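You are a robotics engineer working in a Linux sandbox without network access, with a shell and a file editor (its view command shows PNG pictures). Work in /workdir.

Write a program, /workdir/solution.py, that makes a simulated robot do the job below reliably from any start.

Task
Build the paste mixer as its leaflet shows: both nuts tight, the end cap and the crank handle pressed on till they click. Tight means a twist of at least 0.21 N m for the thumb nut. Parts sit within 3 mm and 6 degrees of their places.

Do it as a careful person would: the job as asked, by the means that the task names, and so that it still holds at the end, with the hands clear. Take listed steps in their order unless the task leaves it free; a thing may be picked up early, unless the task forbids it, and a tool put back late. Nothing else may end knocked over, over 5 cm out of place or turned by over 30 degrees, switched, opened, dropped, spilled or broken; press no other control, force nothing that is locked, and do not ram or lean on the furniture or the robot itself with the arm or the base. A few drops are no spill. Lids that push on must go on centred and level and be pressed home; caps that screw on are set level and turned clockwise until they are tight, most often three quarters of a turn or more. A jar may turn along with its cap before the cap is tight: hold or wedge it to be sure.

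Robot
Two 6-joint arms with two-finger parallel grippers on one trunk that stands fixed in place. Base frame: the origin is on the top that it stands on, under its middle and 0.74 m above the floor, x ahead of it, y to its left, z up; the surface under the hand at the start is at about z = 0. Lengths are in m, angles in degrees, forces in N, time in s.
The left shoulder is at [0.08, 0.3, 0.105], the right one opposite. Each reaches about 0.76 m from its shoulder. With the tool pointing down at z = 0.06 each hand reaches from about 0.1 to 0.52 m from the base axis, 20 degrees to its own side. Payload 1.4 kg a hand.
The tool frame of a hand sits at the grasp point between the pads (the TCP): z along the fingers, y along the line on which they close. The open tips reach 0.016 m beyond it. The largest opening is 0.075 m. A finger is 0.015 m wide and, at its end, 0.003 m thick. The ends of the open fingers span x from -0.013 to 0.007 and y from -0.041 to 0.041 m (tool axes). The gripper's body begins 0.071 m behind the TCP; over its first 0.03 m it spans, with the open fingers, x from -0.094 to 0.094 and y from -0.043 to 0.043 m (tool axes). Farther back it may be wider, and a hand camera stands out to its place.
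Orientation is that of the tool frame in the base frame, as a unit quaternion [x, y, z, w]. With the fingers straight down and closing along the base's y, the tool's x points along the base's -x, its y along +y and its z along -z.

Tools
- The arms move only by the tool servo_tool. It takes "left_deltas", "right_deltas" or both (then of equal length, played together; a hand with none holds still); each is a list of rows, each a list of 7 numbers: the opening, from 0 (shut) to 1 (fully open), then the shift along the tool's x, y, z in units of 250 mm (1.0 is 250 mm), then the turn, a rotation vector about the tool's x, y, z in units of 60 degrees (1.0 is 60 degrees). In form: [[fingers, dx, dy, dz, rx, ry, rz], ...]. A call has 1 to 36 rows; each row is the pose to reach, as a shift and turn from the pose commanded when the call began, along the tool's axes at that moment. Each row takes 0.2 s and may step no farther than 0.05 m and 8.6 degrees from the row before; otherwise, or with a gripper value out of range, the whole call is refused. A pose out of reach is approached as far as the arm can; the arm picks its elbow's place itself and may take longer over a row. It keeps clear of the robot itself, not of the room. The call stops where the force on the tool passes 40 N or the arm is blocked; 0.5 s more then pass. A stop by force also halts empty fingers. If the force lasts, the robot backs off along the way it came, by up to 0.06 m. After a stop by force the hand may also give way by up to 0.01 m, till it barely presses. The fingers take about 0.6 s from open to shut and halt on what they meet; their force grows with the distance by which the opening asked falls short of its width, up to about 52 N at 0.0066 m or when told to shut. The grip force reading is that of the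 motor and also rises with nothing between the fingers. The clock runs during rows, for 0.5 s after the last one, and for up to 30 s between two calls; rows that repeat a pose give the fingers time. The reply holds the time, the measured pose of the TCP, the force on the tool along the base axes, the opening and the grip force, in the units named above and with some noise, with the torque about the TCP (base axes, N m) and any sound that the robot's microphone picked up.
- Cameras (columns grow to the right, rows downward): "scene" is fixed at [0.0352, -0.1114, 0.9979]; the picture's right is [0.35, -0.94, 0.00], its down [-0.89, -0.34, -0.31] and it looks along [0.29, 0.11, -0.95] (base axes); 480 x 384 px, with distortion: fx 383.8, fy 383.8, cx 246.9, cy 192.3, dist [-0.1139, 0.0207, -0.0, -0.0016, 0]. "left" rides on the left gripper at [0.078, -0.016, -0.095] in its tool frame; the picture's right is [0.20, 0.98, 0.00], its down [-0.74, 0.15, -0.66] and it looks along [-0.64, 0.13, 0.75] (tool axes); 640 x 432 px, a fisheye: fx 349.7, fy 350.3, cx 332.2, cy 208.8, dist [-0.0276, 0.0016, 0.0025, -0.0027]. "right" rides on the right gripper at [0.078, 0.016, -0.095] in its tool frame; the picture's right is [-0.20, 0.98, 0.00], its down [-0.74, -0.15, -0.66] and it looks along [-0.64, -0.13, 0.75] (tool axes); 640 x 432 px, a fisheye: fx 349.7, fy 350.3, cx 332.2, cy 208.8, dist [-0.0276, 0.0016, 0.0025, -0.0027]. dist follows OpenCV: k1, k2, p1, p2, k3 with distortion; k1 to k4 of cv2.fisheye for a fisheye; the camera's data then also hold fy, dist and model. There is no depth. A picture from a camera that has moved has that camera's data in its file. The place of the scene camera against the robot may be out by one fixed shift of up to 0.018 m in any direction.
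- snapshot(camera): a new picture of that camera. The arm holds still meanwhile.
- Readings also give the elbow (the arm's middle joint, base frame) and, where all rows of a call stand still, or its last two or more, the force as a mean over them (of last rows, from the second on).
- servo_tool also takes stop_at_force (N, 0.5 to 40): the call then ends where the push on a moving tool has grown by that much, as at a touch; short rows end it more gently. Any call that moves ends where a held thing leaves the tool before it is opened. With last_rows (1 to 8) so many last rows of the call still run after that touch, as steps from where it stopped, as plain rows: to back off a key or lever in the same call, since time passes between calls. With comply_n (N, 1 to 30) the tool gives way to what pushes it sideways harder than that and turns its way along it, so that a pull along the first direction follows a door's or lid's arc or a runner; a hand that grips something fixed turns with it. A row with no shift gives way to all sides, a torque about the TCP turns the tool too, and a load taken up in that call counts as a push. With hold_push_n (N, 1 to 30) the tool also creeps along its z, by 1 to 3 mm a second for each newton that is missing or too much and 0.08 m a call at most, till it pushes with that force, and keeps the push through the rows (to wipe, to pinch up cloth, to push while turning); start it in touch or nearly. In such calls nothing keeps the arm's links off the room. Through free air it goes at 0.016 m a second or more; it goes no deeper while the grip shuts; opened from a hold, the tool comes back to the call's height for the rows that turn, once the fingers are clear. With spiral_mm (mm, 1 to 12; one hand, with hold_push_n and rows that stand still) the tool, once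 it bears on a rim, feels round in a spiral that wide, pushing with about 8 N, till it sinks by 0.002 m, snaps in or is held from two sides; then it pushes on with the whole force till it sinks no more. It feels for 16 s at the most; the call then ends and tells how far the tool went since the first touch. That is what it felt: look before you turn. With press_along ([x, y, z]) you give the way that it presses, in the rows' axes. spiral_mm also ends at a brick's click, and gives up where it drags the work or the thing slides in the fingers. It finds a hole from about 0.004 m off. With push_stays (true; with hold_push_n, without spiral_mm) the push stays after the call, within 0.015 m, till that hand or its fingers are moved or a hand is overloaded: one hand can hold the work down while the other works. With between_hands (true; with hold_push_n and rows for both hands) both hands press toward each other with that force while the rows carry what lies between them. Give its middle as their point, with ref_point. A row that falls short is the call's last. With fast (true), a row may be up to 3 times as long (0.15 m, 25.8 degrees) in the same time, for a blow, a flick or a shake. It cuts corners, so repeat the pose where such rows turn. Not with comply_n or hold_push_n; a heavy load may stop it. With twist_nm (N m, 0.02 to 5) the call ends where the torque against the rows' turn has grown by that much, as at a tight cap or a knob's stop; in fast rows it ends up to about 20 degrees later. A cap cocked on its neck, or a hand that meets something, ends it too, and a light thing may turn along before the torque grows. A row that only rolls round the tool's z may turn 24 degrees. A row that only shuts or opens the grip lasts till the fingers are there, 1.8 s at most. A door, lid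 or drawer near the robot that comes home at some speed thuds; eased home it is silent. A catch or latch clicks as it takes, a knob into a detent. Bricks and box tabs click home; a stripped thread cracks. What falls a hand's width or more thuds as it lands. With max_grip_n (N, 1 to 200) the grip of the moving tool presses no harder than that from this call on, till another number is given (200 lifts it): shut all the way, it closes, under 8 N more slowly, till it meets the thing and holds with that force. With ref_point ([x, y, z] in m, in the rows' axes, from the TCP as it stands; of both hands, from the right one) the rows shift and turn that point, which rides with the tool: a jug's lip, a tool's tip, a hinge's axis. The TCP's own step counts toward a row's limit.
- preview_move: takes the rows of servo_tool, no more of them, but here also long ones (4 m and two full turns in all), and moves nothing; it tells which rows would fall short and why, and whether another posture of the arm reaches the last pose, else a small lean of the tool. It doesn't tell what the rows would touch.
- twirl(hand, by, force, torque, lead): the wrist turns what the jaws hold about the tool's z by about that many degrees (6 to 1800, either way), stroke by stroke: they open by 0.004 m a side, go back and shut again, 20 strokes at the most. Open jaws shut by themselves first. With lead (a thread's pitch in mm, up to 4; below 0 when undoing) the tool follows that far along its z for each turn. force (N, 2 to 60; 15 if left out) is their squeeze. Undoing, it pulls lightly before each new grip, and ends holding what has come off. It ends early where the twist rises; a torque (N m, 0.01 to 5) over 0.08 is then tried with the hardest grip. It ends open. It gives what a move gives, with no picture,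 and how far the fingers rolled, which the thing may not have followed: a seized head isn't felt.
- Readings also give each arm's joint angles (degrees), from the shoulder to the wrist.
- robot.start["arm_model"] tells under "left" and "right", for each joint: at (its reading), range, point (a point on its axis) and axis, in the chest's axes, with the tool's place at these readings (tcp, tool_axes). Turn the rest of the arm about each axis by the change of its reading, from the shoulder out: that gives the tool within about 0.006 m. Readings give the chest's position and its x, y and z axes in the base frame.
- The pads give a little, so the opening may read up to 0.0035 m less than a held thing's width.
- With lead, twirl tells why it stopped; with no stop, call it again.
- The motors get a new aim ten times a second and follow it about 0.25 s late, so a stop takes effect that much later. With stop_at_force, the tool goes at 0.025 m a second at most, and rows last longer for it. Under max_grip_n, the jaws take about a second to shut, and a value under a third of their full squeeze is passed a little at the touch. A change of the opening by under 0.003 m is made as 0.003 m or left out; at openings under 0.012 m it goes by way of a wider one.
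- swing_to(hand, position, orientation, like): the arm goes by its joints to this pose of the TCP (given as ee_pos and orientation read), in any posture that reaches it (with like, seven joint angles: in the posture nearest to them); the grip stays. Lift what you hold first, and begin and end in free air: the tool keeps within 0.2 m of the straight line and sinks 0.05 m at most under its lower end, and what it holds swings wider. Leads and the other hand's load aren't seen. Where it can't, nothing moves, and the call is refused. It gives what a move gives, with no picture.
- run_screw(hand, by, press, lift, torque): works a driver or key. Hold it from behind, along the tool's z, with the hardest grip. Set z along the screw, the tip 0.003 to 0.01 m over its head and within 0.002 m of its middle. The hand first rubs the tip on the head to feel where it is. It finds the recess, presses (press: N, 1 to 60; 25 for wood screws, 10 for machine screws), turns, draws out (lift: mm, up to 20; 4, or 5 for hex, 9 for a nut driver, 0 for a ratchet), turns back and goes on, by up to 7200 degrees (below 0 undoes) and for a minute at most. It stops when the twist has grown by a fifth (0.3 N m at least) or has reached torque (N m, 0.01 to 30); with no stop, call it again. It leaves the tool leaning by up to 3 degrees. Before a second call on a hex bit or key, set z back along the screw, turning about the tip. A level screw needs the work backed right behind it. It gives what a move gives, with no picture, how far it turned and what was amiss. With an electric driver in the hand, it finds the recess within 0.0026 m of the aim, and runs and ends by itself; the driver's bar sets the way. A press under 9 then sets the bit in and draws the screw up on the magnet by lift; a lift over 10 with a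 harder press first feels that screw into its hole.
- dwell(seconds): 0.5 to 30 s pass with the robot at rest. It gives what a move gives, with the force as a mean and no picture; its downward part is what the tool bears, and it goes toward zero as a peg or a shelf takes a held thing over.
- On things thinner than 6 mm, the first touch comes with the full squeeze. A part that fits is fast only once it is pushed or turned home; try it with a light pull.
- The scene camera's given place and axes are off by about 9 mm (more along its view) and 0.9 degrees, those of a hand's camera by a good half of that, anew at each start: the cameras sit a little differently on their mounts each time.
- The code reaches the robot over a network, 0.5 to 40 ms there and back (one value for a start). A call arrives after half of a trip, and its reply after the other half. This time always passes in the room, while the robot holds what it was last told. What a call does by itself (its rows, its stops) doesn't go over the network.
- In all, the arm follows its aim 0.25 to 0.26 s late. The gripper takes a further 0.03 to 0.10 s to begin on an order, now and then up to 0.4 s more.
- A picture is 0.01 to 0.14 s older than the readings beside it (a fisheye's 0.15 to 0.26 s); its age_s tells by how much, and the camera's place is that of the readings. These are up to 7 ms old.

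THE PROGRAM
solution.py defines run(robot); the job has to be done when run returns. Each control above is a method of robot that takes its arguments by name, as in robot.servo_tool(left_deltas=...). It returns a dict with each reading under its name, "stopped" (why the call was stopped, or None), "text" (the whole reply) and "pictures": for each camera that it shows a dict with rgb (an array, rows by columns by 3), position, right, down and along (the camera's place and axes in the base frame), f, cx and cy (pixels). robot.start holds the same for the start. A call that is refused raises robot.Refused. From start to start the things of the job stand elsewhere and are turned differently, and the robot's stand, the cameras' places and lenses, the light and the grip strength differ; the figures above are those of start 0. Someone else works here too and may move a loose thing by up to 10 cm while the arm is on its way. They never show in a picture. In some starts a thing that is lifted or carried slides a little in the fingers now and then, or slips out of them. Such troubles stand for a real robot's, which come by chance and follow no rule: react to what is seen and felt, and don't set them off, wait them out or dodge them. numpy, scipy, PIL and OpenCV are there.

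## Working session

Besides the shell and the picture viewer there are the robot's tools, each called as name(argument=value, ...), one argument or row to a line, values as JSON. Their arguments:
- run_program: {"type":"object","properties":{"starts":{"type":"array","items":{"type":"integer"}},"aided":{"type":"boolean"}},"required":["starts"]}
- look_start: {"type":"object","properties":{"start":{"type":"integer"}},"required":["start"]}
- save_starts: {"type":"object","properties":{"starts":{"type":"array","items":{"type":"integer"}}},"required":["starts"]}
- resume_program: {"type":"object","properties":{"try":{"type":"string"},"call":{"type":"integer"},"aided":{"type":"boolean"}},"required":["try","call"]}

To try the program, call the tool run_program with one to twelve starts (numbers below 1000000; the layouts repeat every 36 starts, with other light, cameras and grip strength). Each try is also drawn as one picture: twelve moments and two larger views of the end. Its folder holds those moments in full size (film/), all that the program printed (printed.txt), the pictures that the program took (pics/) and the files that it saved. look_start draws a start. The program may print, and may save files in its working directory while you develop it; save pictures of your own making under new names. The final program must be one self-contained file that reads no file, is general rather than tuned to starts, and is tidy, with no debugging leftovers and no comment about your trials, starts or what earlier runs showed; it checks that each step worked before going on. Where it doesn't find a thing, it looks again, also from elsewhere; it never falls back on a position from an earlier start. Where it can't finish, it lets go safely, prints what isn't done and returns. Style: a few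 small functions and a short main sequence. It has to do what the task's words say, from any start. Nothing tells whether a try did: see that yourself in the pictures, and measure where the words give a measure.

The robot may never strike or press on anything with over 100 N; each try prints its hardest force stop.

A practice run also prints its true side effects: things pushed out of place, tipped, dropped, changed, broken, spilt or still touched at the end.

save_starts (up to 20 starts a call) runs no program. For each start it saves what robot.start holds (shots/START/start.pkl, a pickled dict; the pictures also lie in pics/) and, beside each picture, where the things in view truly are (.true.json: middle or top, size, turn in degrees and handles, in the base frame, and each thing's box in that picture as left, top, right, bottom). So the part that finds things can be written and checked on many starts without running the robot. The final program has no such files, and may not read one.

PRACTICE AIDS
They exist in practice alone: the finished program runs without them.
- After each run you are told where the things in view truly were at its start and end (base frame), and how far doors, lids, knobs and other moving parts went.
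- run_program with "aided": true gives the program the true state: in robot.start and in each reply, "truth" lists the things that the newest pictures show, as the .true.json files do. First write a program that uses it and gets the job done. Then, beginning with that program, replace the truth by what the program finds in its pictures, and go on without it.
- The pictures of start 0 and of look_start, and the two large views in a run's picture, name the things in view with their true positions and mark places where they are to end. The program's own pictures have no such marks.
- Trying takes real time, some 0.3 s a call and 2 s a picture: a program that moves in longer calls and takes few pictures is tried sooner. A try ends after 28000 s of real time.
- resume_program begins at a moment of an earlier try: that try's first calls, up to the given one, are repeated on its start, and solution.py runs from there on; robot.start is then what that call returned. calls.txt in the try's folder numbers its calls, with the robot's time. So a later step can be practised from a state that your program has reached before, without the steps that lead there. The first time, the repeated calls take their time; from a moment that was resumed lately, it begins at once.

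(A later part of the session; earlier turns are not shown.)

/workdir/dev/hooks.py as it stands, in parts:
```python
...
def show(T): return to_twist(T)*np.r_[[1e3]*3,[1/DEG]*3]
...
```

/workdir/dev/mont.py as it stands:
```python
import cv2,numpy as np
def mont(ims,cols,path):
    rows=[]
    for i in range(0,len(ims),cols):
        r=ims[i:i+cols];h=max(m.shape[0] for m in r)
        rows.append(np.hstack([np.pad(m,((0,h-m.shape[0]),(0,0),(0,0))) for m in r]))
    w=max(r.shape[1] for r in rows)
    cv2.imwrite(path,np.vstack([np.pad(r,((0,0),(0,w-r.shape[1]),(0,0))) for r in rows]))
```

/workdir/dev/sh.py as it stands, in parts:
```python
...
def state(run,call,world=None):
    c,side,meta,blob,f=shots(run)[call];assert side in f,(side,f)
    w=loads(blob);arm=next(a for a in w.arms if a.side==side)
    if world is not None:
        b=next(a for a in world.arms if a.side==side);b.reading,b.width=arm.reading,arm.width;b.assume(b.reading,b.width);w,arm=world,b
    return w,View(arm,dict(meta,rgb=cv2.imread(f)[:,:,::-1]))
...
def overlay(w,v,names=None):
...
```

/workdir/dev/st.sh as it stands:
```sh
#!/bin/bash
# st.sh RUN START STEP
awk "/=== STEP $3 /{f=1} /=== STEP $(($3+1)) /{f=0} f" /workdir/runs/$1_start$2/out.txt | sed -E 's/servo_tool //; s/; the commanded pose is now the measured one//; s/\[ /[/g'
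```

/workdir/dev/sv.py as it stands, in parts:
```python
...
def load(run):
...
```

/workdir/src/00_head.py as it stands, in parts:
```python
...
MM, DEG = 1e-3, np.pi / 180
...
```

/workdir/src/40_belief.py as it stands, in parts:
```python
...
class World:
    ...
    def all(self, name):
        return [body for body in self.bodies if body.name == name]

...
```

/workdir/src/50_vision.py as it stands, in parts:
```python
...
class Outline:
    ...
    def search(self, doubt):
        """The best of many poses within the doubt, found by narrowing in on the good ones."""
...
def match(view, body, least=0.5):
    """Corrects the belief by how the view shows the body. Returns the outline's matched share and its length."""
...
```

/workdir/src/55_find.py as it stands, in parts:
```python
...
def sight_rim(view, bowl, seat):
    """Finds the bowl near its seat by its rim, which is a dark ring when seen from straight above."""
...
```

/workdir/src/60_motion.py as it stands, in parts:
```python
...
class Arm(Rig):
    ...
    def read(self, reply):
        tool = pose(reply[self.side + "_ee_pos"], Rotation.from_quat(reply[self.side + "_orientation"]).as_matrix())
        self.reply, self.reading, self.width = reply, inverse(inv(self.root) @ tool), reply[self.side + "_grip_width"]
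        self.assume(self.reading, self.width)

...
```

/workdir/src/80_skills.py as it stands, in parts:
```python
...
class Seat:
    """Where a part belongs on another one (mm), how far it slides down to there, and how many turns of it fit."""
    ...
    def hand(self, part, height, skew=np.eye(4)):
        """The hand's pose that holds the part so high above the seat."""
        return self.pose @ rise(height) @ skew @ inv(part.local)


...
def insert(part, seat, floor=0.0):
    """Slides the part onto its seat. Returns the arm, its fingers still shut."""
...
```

run_program(
  starts=[485,496,474,482],
  aided=true,
)

```text
start 485: the program ran to its end; ended at 1095 s after 998 calls; force stops 0; side effects: none; picture: runs/058_start485/film.png
truly, at the start (base frame, m): mixer base middle [0.355, 0.13, 0.066], turned -90.0 degrees; mixer bowl middle [0.222, 0.466, 0.024], turned 5.0 degrees; gear deck middle [0.409, 0.443, 0.025], turned -94.0 degrees; gear cover middle [0.491, 0.437, 0.015], turned -94.0 degrees; long sleeve middle [0.191, 0.053, 0.028], turned 32.0 degrees; short sleeve middle [0.23, 0.118, 0.015], turned 79.0 degrees; beater middle [0.159, -0.11, 0.013], turned 161.0 degrees; small gear middle [0.485, 0.235, 0.01], turned 110.0 degrees; long sleeve middle [0.513, 0.113, 0.028], turned -111.0 degrees; short sleeve middle [0.259, 0.036, 0.015], turned -11.0 degrees; beater middle [0.491, -0.004, 0.013], turned -110.0 degrees; small gear middle [0.283, -0.062, 0.01], turned -119.0 degrees; bush middle [0.186, -0.234, 0.004], turned -103.0 degrees; drive gear middle [0.57, -0.172, 0.035], turned -32.0 degrees; crank arm middle [0.395, -0.167, 0.015], turned -161.0 degrees; thumb nut middle [0.169, 0.193, 0.007], turned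 113.0 degrees
truly, at the end (base frame, m): mixer base middle [0.355, 0.13, 0.066], turned -90.0 degrees; mixer bowl middle [0.355, 0.129, 0.04], turned -130.0 degrees; gear deck middle [0.356, 0.13, 0.085], turned -90.0 degrees; gear cover middle [0.355, 0.13, 0.11], turned -90.0 degrees; long sleeve middle [0.355, 0.026, 0.044], turned 46.0 degrees; beater middle [0.356, 0.112, 0.064], turned 136.0 degrees; small gear middle [0.356, 0.112, 0.095], turned 136.0 degrees; long sleeve middle [0.356, 0.234, 0.044], turned -111.0 degrees; short sleeve middle [0.355, 0.026, 0.093], turned -27.0 degrees; beater middle [0.355, 0.149, 0.064], turned 120.0 degrees; small gear middle [0.355, 0.149, 0.095], turned -60.0 degrees; drive gear middle [0.355, 0.069, 0.121], turned 0.0 degrees; crank arm middle [0.395, -0.167, 0.015], turned -161.0 degrees; thumb nut middle [0.251, 0.151, 0.007], turned 0.0 degrees; thumb nut middle [0.355, 0.234, 0.12], turned -18.0 degrees; crank handle middle [0.482, 0.164, 0.011], turned -110.0 degrees
Setback: the nut is not in the fingers
Setback: the nut is not in the fingers
Setback: stopped in row 5 (right hand): the held thing left the tool; the commanded pose is now the measured one
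Setback: something is in the arm's way
Setback: something is in the arm's way
Setback: something is in the arm's way
Setback: something is in the arm's way
Setback: something is in the arm's way
Setback: something is in the arm's way
Setback: something is in the arm's way
Setback: something is in the arm's way
Setback: something is in the arm's way
Not done: the nut and all that follows it.

start 496: the program ran to its end; ended at 1511 s after 1324 calls; force stops 0; side effects: none; picture: runs/058_start496/film.png
truly, at the start (base frame, m): mixer base middle [0.412, 0.113, 0.066], turned 89.0 degrees; mixer bowl middle [0.271, 0.351, 0.024], turned -84.0 degrees; gear deck middle [0.411, 0.382, 0.025], turned -88.0 degrees; gear cover middle [0.493, 0.385, 0.015], turned -88.0 degrees; long sleeve middle [0.261, 0.222, 0.028], turned 59.0 degrees; beater middle [0.287, -0.213, 0.013], turned 28.0 degrees; small gear middle [0.167, 0.126, 0.01], turned 165.0 degrees; long sleeve middle [0.287, 0.016, 0.028], turned -5.0 degrees; beater middle [0.397, -0.18, 0.013], turned 120.0 degrees; small gear middle [0.542, -0.133, 0.01], turned -124.0 degrees; bush middle [0.16, -0.108, 0.004], turned -171.0 degrees; drive gear middle [0.176, 0.033, 0.035], turned 80.0 degrees; crank arm middle [0.357, -0.098, 0.015], turned 60.0 degrees; thumb nut middle [0.304, 0.138, 0.007], turned -164.0 degrees; thumb nut middle [0.248, -0.066, 0.007], turned -57.0 degrees; crank handle middle [0.508, 0.038, 0.011], turned -89.0 degrees
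truly, at the end (base frame, m): mixer base middle [0.412, 0.113, 0.066], turned 89.0 degrees; mixer bowl middle [0.41, 0.115, 0.04], turned -144.0 degrees; gear deck middle [0.412, 0.113, 0.085], turned -91.0 degrees; gear cover middle [0.412, 0.112, 0.11], turned -91.0 degrees; long sleeve middle [0.414, 0.217, 0.044], turned -152.0 degrees; short sleeve middle [0.414, 0.217, 0.093], turned 169.0 degrees; small gear middle [0.411, 0.095, 0.095], turned -136.0 degrees; long sleeve middle [0.41, 0.009, 0.044], turned 25.0 degrees; short sleeve middle [0.41, 0.009, 0.093], turned 118.0 degrees; small gear middle [0.413, 0.132, 0.095], turned -62.0 degrees; drive gear middle [0.411, 0.051, 0.121], turned 89.0 degrees; crank arm middle [0.41, 0.028, 0.148], turned -91.0 degrees; thumb nut middle [0.414, 0.217, 0.12], turned -140.0 degrees; thumb nut middle [0.41, 0.009, 0.12], turned -50.0 degrees; crank handle middle [0.41, 0.004, 0.156], turned 138.0 degrees; end cap middle [0.411, 0.049, 0.153], turned 34.0 degrees
Setback: the bowl was not where it had been seen
Setback: the small gear was not where it had been seen
The paste mixer is built.

start 474: the program ran to its end; ended at 1439 s after 1282 calls; force stops 0; side effects: none; picture: runs/058_start474/film.png
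truly, at the start (base frame, m): mixer base middle [0.355, 0.13, 0.066], turned -90.0 degrees; mixer bowl middle [0.276, 0.35, 0.024], turned -89.0 degrees; gear deck middle [0.395, 0.398, 0.025], turned -98.0 degrees; gear cover middle [0.476, 0.386, 0.015], turned -98.0 degrees; long sleeve middle [0.461, 0.114, 0.028], turned 16.0 degrees; beater middle [0.473, -0.256, 0.013], turned 156.0 degrees; small gear middle [0.189, -0.179, 0.01], turned 163.0 degrees; long sleeve middle [0.515, 0.176, 0.028], turned -55.0 degrees; beater middle [0.433, -0.036, 0.013], turned -38.0 degrees; small gear middle [0.261, -0.039, 0.01], turned 42.0 degrees; drive gear middle [0.469, 0.057, 0.035], turned 174.0 degrees; crank arm middle [0.366, -0.058, 0.015], turned -71.0 degrees; thumb nut middle [0.162, 0.28, 0.007], turned 138.0 degrees; thumb nut middle [0.316, -0.13, 0.007], turned -89.0 degrees; end cap middle [0.196, -0.267, 0.007], turned 179.0 degrees; plate rest middle [0.434, 0.392, 0.006], turned -98.0 degrees
truly, at the end (base frame, m): mixer base middle [0.355, 0.13, 0.066], turned -90.0 degrees; mixer bowl middle [0.354, 0.13, 0.04], turned -117.0 degrees; gear deck middle [0.355, 0.13, 0.085], turned -90.0 degrees; gear cover middle [0.355, 0.13, 0.11], turned -90.0 degrees; short sleeve middle [0.355, 0.026, 0.093], turned -13.0 degrees; long sleeve middle [0.355, 0.026, 0.044], turned -115.0 degrees; drive gear middle [0.356, 0.068, 0.121], turned 180.0 degrees; crank arm middle [0.356, 0.045, 0.148], turned -90.0 degrees; thumb nut middle [0.355, 0.026, 0.12], turned -79.0 degrees; crank handle middle [0.356, 0.021, 0.156], turned 142.0 degrees; end cap middle [0.356, 0.066, 0.153], turned -136.0 degrees; column middle [0.265, -0.435, 0.024], turned -90.0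 degrees; boiler middle [0.27, -0.54, 0.033], turned -90.0 degrees; dome middle [0.365, -0.455, 0.029], turned -90.0 degrees; plate rest middle [0.435, 0.392, 0.006], turned -98.0 degrees; petal basket middle [0.375, -0.55, 0.025], turned -90.0 degrees
Setback: the crank is not in the fingers
Setback: stopped in row 1 (right hand): the held thing left the tool; the commanded pose is now the measured one
Setback: the handle does not go down
The paste mixer is built.

start 482: the program ran to its end; ended at 1243 s after 1127 calls; force stops 0; side effects: none; picture: runs/058_start482/film.png
truly, at the start (base frame, m): mixer base middle [0.298, 0.102, 0.066], turned -84.0 degrees; mixer bowl middle [0.236, 0.437, 0.024], turned 71.0 degrees; gear deck middle [0.397, 0.435, 0.025], turned -91.0 degrees; gear cover middle [0.479, 0.434, 0.015], turned -91.0 degrees; long sleeve middle [0.188, 0.171, 0.028], turned -163.0 degrees; short sleeve middle [0.233, 0.287, 0.015], turned 38.0 degrees; beater middle [0.429, -0.212, 0.013], turned -115.0 degrees; long sleeve middle [0.18, 0.019, 0.028], turned -131.0 degrees; short sleeve middle [0.43, 0.178, 0.015], turned 36.0 degrees; beater middle [0.441, -0.031, 0.013], turned 104.0 degrees; small gear middle [0.363, -0.335, 0.01], turned 49.0 degrees; bush middle [0.221, -0.219, 0.004], turned -101.0 degrees; drive gear middle [0.089, -0.143, 0.035], turned -36.0 degrees; crank arm middle [0.462, 0.244, 0.015], turned -81.0 degrees; thumb nut middle [0.098, 0.051, 0.007], turned 67.0 degrees; thumb nut middle [0.4, -0.107, 0.007], turned -99.0 degrees
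truly, at the end (base frame, m): mixer base middle [0.298, 0.102, 0.066], turned -84.0 degrees; mixer bowl middle [0.297, 0.102, 0.04], turned -60.0 degrees; gear deck middle [0.298, 0.102, 0.085], turned -84.0 degrees; gear cover middle [0.298, 0.103, 0.11], turned -84.0 degrees; long sleeve middle [0.287, 0.205, 0.044], turned 38.0 degrees; short sleeve middle [0.287, 0.205, 0.093], turned -32.0 degrees; beater middle [0.299, 0.084, 0.064], turned 110.0 degrees; small gear middle [0.299, 0.084, 0.095], turned 110.0 degrees; long sleeve middle [0.308, -0.001, 0.044], turned -171.0 degrees; short sleeve middle [0.308, -0.001, 0.093], turned -3.0 degrees; beater middle [0.296, 0.121, 0.064], turned 36.0 degrees; small gear middle [0.296, 0.12, 0.095], turned 126.0 degrees; drive gear middle [0.304, 0.041, 0.121], turned 6.0 degrees; crank arm middle [0.306, 0.019, 0.148], turned -84.0 degrees; thumb nut middle [0.287, 0.206, 0.12], turned 79.0 degrees; thumb nut middle [0.308, -0.001, 0.12], turned -101.0 degrees
The paste mixer is built.
```

```bash
cd /workdir && dev/st.sh 058 485 14 | cut -c1-170 | head -64; echo ....; dev/st.sh 058 496 19 | cut -c1-170 | head -30; grep -h BOWL runs/058_start496/out.txt | tail -8
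```

```text
[898] === STEP 14 nut t 963 real 1182 cpu 69
[898] plan nut right cost 1.4 2 tilt 26 aside 0
[903] seen 0.99
[906] seen 0.92
[916] jolt base 0.47 -> 0.75
[916] jolt base 0.75 -> 0.75
[917] gripped nut width 28.8 off [1.8 1.2 1.1] | err [-1.6 1.8 0.2] tilt 0/1
[918] !! stopped in row 3 (right hand): the held thing left the tool
[920] SETBACK the nut is not in the fingers
[921] drift [0.8 1.6 -1.6 -0.1 0. -0.2]
[922] after [0. 0.1 -0.7 0. 0.1 0. ]
[931] locate nut 0.23 (array([443.5, -17.3, 14.7]), True)
[942] locate nut 0.87 (array([175.3, 192. , 0. ]), False)
[951] locate nut 0.96 (array([174.1, 192.7, 0. ]), False)
[951] plan nut right cost 1.4 2 tilt 24 aside 0
[956] seen 0.97
[959] seen 0.98
[966] gripped nut width 28.5 off [-0.1 0.1 0.6] | err [-2. 0.4 -0. ] tilt 0/0
[969] held 0.97 [0.5 -0.1 -0.1 0.1 -0. -0.1] w 28.5 mixer 0.66 | err [-0.9 -0.2 0.3] tilt 1/1
[970] !! stopped in row 5 (right hand): the held thing left the tool [('heard', 'thud')]
[970] BOWL [0. -1.] -130.0 [355. 130.] -90.0 0
[970] SETBACK stopped in row 5 (right hand): the held thing left the tool
[971] drift [-3.1 -0.5 -2.5 -0. -0.3 -0.4]
[972] after [0.2 0.1 -0.2 -0. -0. -0.2]
[974] SETBACK something is in the arm's way
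[977] SETBACK something is in the arm's way
[979] SETBACK something is in the arm's way
[984] SETBACK something is in the arm's way
[989] SETBACK something is in the arm's way
[991] SETBACK something is in the arm's way
[993] SETBACK something is in the arm's way
[995] SETBACK something is in the arm's way
[997] SETBACK something is in the arm's way
[998] TILTS end bowl [1. 0. 40.] 0; drive gear [61. 0. 121.] 0;
[998] END t 1095 real 1280 cpu 79
....
[1288] === STEP 19 bowl t 1464 real 2338 cpu 101
[1292] RIM [2.2 -0.5 -0. ] | err [2.2 0.7 0. ] tilt 0/0
[1292] shift the bowl left cost 5.9 tilt 20
[1296] jolt base 0.01 -> 0.86
[1296] jolt base 0.86 -> 0.87
[1297] push 3.3 3.8
[1298] BOWL [-1. 0.] -144.0 [412. 113.] 89.0 0
[1298] push 1.3 2.9
[1299] BOWL [-2. 1.] -145.0 [412. 113.] 89.0 0
[1299] push -0.7 0.9
[1300] BOWL [-3. 1.] -144.0 [412. 113.] 89.0 0
[1300] push -1.3 0.3
[1301] push -1.9 -0.4
[1303] !! None [('left hand out of reach, approached as far as the arm can', "row 1 (row 1: the arm can't take that pose from this posture; short by 0.0 m and 4.0 degrees
[1304] drift [4. 14.8 2.5 -0.9 -0.2 -0.3]
[1305] after [0.1 -0.2 -1. 0.2 -0.3 0.2]
[1307] RIM [0.2 -2.5 -0. ] | err [2.4 1. 0. ] tilt 0/0
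[1307] shift the bowl left cost 0.2 tilt 40
[1313] push 3.5 3.3
[1314] push 1.5 1.4
[1315] BOWL [-2. 2.] -144.0 [412. 113.] 89.0 0
[1315] push 0.5 0.7
[1316] push -0.1 0.7
[1317] push -0.7 -0.1
[1322] RIM [-2. -0. 0.] | err [0.2 1. 0. ] tilt 0/0
[1324] TILTS end bowl [-2. -2. 40.] 0; drive gear [62. 0.1 121. ] 3; crank [85. -0.5 148. ] 5; handle [109. -0.1 156. ] 5; cap [64. 0.1 153. ] 3;
[1324] END t 1511 real 2397 cpu 104
[272] BOWL [2. 0.] -145.0 [412. 113.] 89.0 0
[273] BOWL [1. 0.] -145.0 [412. 113.] 89.0 0
[277] BOWL [0. 0.] -145.0 [412. 113.] 89.0 0
[1298] BOWL [-1. 0.] -144.0 [412. 113.] 89.0 0
[1299] BOWL [-2. 1.] -145.0 [412. 113.] 89.0 0
[1300] BOWL [-3. 1.] -144.0 [412. 113.] 89.0 0
[1315] BOWL [-2. 2.] -144.0 [412. 113.] 89.0 0
```

```bash
cd /workdir && dev/st.sh 058 474 17 | grep -v " rub \| press \| seen \|locate" | cut -c1-150 | head -60
```

```text
[1039] === STEP 17 handle t 1177 real 1667 cpu 80
[1039] plan handle right cost 8.9 23 tilt 68 aside 0
[1053] gripped handle width 20.8 off [-0.8 -0.5 -1. ] | err [0.9 -2.1 -1.3] tilt 90/90
[1056] held 0.71 [0.6 -1.1 -1.5 0.5 -0.4 -1.7] w 20.8 mixer 1.00 | err [0. -0.6 0.1] tilt 90/90
[1060] held 0.82 [0.3 -0. -0.5 -0. -0.5 0.1] w 20.8 mixer 0.66 | err [1. 0.2 1.5] tilt 6/7
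[1060] parent 0.92 [0.9 0.1 48.8 0.1 2.5 -0.9] | err [5.1 1.2 0.5] tilt 5/3 dyaw -1
[1065] held 0.90 [0.1 0. -0.3 -0.1 -0.5 -0.1] w 20.8 mixer 0.69 | err [0.5 -0.6 1.8] tilt 5/6
[1065] parent 0.79 [0.9 0. 48.8 0.1 2.6 -1.3] | err [5. 0.9 0.4] tilt 5/3 dyaw -2
[1068] lined up [-0.2 0.4 24.1]
[1070] sunk [1. -0.9 20.7] skew [0. 0. 0.] [0.3, -0.2, 1.6] | err [-0.5 -1.5 1.8] tilt 5/7
[1083] held 0.94 [0.2 -0. -0.4 0. -1.5 0.1] w 20.8 mixer 0.66 | err [0.3 -0.7 1.7] tilt 5/5
[1083] parent 0.75 [0.9 -0. 48.8 0.1 2.6 0.2] | err [2. 0.3 0.4] tilt 5/5 dyaw -1
[1087] sunk [-0.1 0.4 20.8] skew [0. 0. 0.] [-0.8, 0.1, 1.8] | err [-1. -1.4 2.1] tilt 6/7
[1100] held 0.97 [0.1 0. -0.1 -0. -0.2 0. ] w 20.8 mixer 0.66 | err [0.4 -0.9 2.2] tilt 5/6
[1100] parent 0.77 [0.8 -0.2 48.8 0.2 2.6 -0.1] | err [1.9 1. 0.5] tilt 5/6 dyaw -1
[1104] sunk [1.6 2.1 21.2] skew [1.2 0.9 0. ] [0.5, 0.4, 1.2] | err [0.4 -0.7 1.5] tilt 6/7
[1117] held 0.92 [0. 0. -0. -0. 0.3 -0. ] w 20.8 mixer 0.67 | err [-0.1 -0.7 1.9] tilt 5/6
[1117] parent 0.81 [0.8 -0.3 48.8 0.2 2.5 0.8] | err [1.8 1.2 0.5] tilt 5/5 dyaw -2
[1122] sunk [-0.7 -1. 20.2] skew [-1.2 -0.9 0. ] [-0.7, 0.2, 4.1] | err [-0.4 -1.7 1.6] tilt 6/7
[1135] held 0.97 [0. 0. -0.1 -0. -0.1 -0.1] w 20.8 mixer 0.68 | err [-0.1 -1.2 2.4] tilt 5/6
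[1135] parent 0.88 [0.8 -0.4 48.8 0.2 2.6 -0.5] | err [1.8 0.6 0.5] tilt 5/5 dyaw -1
[1140] sunk [2. 2.9 21.2] skew [2. 1.5 0. ] [-0.7, -1.2, 1.9] | err [-0.2 -0.5 1.6] tilt 6/8
[1153] held 0.94 [0. 0. -0. -0. 0.1 0. ] w 20.8 mixer 0.69 | err [-0.3 -1.4 2.7] tilt 5/6
[1153] parent 0.85 [0.5 -0.4 48.8 0.2 2.6 1. ] | err [1.6 0.2 0.5] tilt 5/5 dyaw -0
[1156] sunk [-2.7 -1.5 20.8] skew [-2. -1.5 0. ] [0.8, 0.8, -0.2] | err [-1.2 -1.4 2.2] tilt 6/7
[1166] SETBACK the handle does not go down
[1196] plan handle left cost 5.2 4 tilt 67 aside 0
[1209] gripped handle width 20.8 off [1.3 -0.4 -1.1] | -
[1212] held 0.75 [0.5 0.1 -0.6 0.1 -1. 0.3] w 20.8 mixer 0.69 | -
[1216] held 0.77 [0.2 -0. -0.3 0. -0.4 0.2] w 20.8 mixer 0.59 | -
[1216] parent 0.83 [-0.9 0.4 48.9 0.2 2.6 1.7] | err [-0.2 1.1 0.8] tilt 5/5 dyaw 0
[1221] held 0.87 [0.1 -0. -0.3 0.1 -0.5 0.3] w 20.8 mixer 0.68 | -
[1221] parent 0.80 [-0.9 0.1 48.9 0.3 2.6 1.2] | err [-0.1 0.7 0.8] tilt 5/5 dyaw -0
[1225] lined up [0.1 -0.3 22.1]
[1230] sunk [1.2 -1.3 1.6] skew [0. -0. 0.] [-0.8, -0.6, 2.9] | -
[1232] parent 0.80 [-0.6 0.3 48.8 0.2 2.7 2.4] | err [0.3 0.3 0.7] tilt 5/5 dyaw -1
[1236] crank 0.85 [62.9 1.5 135.7 -1.3 5.9 3.1] | err [0.3 0.9 0.4] tilt 6/5 dyaw 0
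[1236] FITTED handle 0.81 [-0.2 0.1 2.6 0.3 0.1 0. ] | -
[1239] aim [-0.4 0.3 -0.2] 0.92
[1250] !! None [('heard', 'snap')]
[1255] crank 0.91 [62.7 0.7 135.6 0.1 6.5 2. ] | err [0.3 0.5 0.2] tilt 7/5 dyaw -1
[1255] FITTED handle 0.94 [-0.2 0.6 1.4 0.1 -0.3 0. ] | -
```

```bash
cd /workdir && cat > dev/x1.py <<'E'
import sys; sys.path.insert(0,'/workdir/dev')
from sh import *
for c,side,aim,rd,f,r,txt in pickle.load(open('/workdir/runs/058_start485/plays.pkl','rb')):
    if 969<c<985: print(c,side,(aim/DEG).round(1),((rd-aim)/DEG).round(1),f[:3],str(r)[:30])
w,v=state('058_start485',969)
for a in w.arms: print(a.side,a.reading/DEG,a.joints.errors[0]/DEG,a.joints.errors[1],show(a.hand.local),len(a.blocked))
E
python3 dev/x1.py; python3 - <<'E'
import re,glob,numpy as np
R=[]
for d in sorted(glob.glob('/workdir/runs/0[45]*/out.txt')):
    t=open(d).read()
    if '=== STEP 17' not in t: continue
    t=t[t.index('=== STEP 17'):]
    if 'lined up' not in t: continue
    b=t[:t.index('lined up')].split('\n')
    h=[l for l in b if ' held ' in l][-1]; p=[l for l in b if ' parent ' in l][-1:]
    if not p: continue
    g=lambda l:[float(x) for x in re.search(r'err \[(.*?)\]',l)[1].split()] if 'err' in l else [np.nan]*3
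    s=re.search(r'sunk \[(.*?)\]',t)
    R.append(g(h)+g(p[0])+[float(s[1].split()[2])>18.5 if s else np.nan])
R=np.array(R);np.set_printoptions(precision=1,suppress=True,linewidth=200)
print(len(R),np.isfinite(R).sum(0),np.nanmean(R,0),np.nanstd(R,0))
for m in (0,1): print(m,np.sort(R[R[:,6]==m][:,3]))
E
```

```text
970 right [65.  28.1 64.6 53.1  1.2  2. ] [ 0.  0. -0. -0. -0.  0.] [-0.2 -3.  -1.1] stopped in row 5 (right hand):
971 right [-25. -40. 112.  84.   0.   0.] [-0.1  0.5 -1.   0.2 -0.1 -0.6] [ 1.  -0.8  1.2] None
973 left [-20.1 -15.5 114.3  71.8  16.6  -2. ] [ 1.3 -0.1  1.2 -0.7 -0.4  2. ] [0.1 0.9 1.2] None
974 left [-18.7 -15.5 114.2  72.2  16.2  -0. ] [ 1.  -0.   1.1 -0.9 -0.6  0.9] [-0.6 -0.4 -0.9] None
975 right [-25. -40. 112.  84.   0.   0.] [-0.1  0.1 -0.   0.1 -0.  -0.2] [-0.8  0.7  0. ] None
976 left [-14.4 -10.7 111.5  74.8  22.1   6.2] [ 1.1 -0.2  1.1 -0.7 -0.7  0.8] [ 2.4 -1.4  1.3] None
977 left [-13.3 -10.9 111.4  75.2  21.4   6.9] [ 1.2  0.1  1.3 -1.1 -0.5  0.8] [ 1.   0.4 -0.4] None
978 left [ -9.3  -0.9 104.4  81.   26.8   4.7] [ 1.   0.2  0.6 -0.6 -0.9  1. ] [-2.5 -0.4 -1.7] None
979 left [ -8.3  -0.6 103.9  81.6  25.9   5.7] [ 0.7  0.1  0.8 -1.1 -0.7  0.5] [-1.4 -1.2  0.3] None
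980 left [ -6.8  -2.4 107.2  80.   29.3  13.6] [ 0.5  0.6  0.4 -1.1 -0.8  0.1] [4.1 0.6 2.5] None
983 left [-38.9   3.   93.4  84.6  -2.4 -37.4] [ 0.7 -0.1  1.7 -1.5 -0.4  0.5] [1.  0.7 0.2] None
984 left [-38.2   3.1  93.9  84.2  -2.9 -36.8] [ 0.5 -0.1  1.3 -1.1 -0.5  0.3] [-0.9  0.1 -0.6] None
left [ 25.59 -40.14 113.44  82.39  -0.15   0.08] [ 0.1  -0.21  0.32 -3.86  1.37 -1.58] [ 0.    0.02 -0.01  0.07  0.13  0.  ] [-0.01 -0.01 -0.    0.   -0.    0.  ] 0
right [80.23 40.22 66.07 45.96  4.96  9.92] [-0.48  0.58 -0.35  3.7  -1.27 -0.16] [0.   0.01 0.02 0.04 0.15 0.  ] [ 0.18 -0.13  0.24  0.01  0.12 -0.01] 0
85 [11 11 11 85 85 85 85] [0.2 0.  1.8 1.3 0.2 1.2 0.3] [0.8 0.9 0.5 1.3 0.8 0.5 0.4]
0 [-0.9 -0.9 -0.8 -0.7 -0.6 -0.6 -0.4 -0.4 -0.4 -0.3 -0.3 -0.2 -0.1  0.   0.   0.1  0.1  0.2  0.2  0.2  0.2  0.3  0.3  0.4  0.4  0.4  0.5  0.5  0.5  0.6  0.7  0.7  0.7  0.7  0.8  0.8  1.   1.   1.
  1.   1.1  1.2  1.3  1.3  1.4  1.4  1.4  1.7  1.8  1.8  1.8  1.9  1.9  1.9  2.   2.1  2.3  2.5  2.7  2.7  3.   4. ]
1 [0.4 0.6 0.8 1.1 1.5 2.  2.  2.2 2.4 2.6 2.6 2.8 2.9 3.1 3.1 3.3 3.4 3.5 3.5 3.5 3.6 4.5 5. ]
```

```bash
cd /workdir && grep -h "RIM" runs/058_start496/out.txt | cut -c1-100; grep -c "jolt base" runs/05[58]_*/out.txt | tr '\n' ' '; echo; for d in runs/05[0-8]_*; do [ -f $d/out.txt ] && awk '/=== STEP 19/{f=1} f&&/RIM/{print; exit}' $d/out.txt | sed -E 's/.*RIM//; s/tilt.*//; s/ -?0\.[0-9]? ?\]/]/g' ; done | tr '\n' ';'; cat > dev/x2.py <<'E'
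import sys; sys.path.insert(0,'/workdir/dev')
from sh import *
ims=[]
for c in (1292,1307):
    w,v=state('058_start496',c)
    ims.append(overlay(w,v,('base','deck','cover')))
    print([round(match(v,b)[0],2) for b in w.framework])
    bowl=w.all('bowl')[0]; seat=Seat(w.all('base')[0],0,16,10); sight_rim(v,bowl,seat)
    ims.append(overlay(w,v,('base','deck','cover','bowl')))
mont(ims,2,'/workdir/view/m.png')
E
python3 dev/x2.py
```

```text
[284] RIM [ 0. 0.5 -0. ] | err [-0.3 0.4 0. ] tilt 0/0
[1292] RIM [ 2.2 -0.5 -0. ] | err [2.2 0.7 0. ] tilt 0/0
[1307] RIM [ 0.2 -2.5 -0. ] | err [2.4 1. 0. ] tilt 0/0
[1322] RIM [-2. -0. 0.] | err [0.2 1. 0. ] tilt 0/0
runs/055_start425/out.txt:0 runs/055_start426/out.txt:2 runs/055_start427/out.txt:1 runs/055_start428/out.txt:2 runs/055_start430/out.txt:4 runs/055_start434/out.txt:2 runs/055_start436/out.txt:0 runs/055_start437/out.txt:1 runs/055_start439/out.txt:3 runs/055_start456/out.txt:0 runs/055_start458/out.txt:0 runs/055_start460/out.txt:8 runs/058_start474/out.txt:0 runs/058_start482/out.txt:1 runs/058_start485/out.txt:3 runs/058_start496/out.txt:8 
 [0. 0.2] | err [ 0.2 1.2] ; [-0.8 -1.5] | err [ 0.5 -0.8] ; [0.3 1.] | err [0.8 1.5] ; [-0. 1.] | err [0.9 0.5] ; [-0.3 0.] | err [-1.1 -0.3] ; [-0.5 0.] | err [0.8 1.5] ; [0.2 1.] | err [-0.3 0.7] ; [2.5 0.3] | err [ 0.7 -0.1] ; [ 0.8 0.3] | err [ 1.2 0.8] ; [-0.5 0.] | err [-0.2 1.6] ; [ 0.5 1.] | err [ 0.7 0.8] ; [-0. 1.5] | err [0.1 1.] ; [0. 1.8] | err [-0.8 1.] ; [-1.8 0.8] | err [-1.6 0.3] ; [ 1. -0.3] | err [ 0.7 0.7] ; [-0.3 0.5] | err [0.2 0.5] ; [-0.5 -0.3] | err [-0.4 0.4] ; [ 0. -0.8] | err [-0.5 0.5] ; [-1.3 1.] | err [-0.4 0.6] ; [-0.3 1.] | err [-1. 0.3] ; [-0. 0.] | err [-0. 0.] ; [-1. 1.3] | err [-0.6 -0.2] ; [-1. -0.3] | err [-0. -1.] ; [ 1.3 -0.5] | err [0.3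 1.2] ; [0.2 0.8] | err [-0.5 0.6] ; [ 0.3 -0.3] | err [0.3 0.3] ; [-1. 0.5] | err [0.4 0.9] ; [-0.5 1.3] | err [-2.2 0.5] ; [1. 0.5] | err [-0.2 1.1] ; [-1.2 1.2] | err [ 1. 1.8] ; [ 1. 0.3] | err [0.8 1.7] ; [-0.7 1.] | err [ 0.4 0.2] ; [ 1. 0.7] | err [ 0.2 0.5] ; [-0. -0.2] | err [-1.1 -0.2] ; [-0. 0.7] | err [-0.7 -0.8] ; [0.5 1.] | err [ 0.6 1.1] ; [-0.5 -0.3] | err [ 0.5 0.9] ; [ 1. -0.3] | err [-0.1 0.5] ; [ 0.3 -1.3] | err [ 1.2 0.6] ; [ 0.3 -0.3] | err [0.4 0.] ; [-0.5 -0.2] | err [-0.1 0.4] ; [-0.5 -1.5] | err [ 0.3 0.1] ; [-0. 0.8] | err [-0.5 0.5] ; [ 0. -0.5] | err [-0.6 0.8] ; [ 0.5 -0.5] | err [-0.5 1.5] ; [-1.3 0.8] | err [-1.3 0.3] ; [0.3 1.3] | err [1.2 1.1] ; [1. 1.] | err [0.4 0.3] ; [ 0.2 -0.3] | err [0.3 1.1] ; [-0. 0.8] | err [0.6 1.5] ; [ 2.2 -0.5] | err [2.2 0.7] ;[0.92, 0.84, 0.84]
[0.29, 0.0, 0.69]
```

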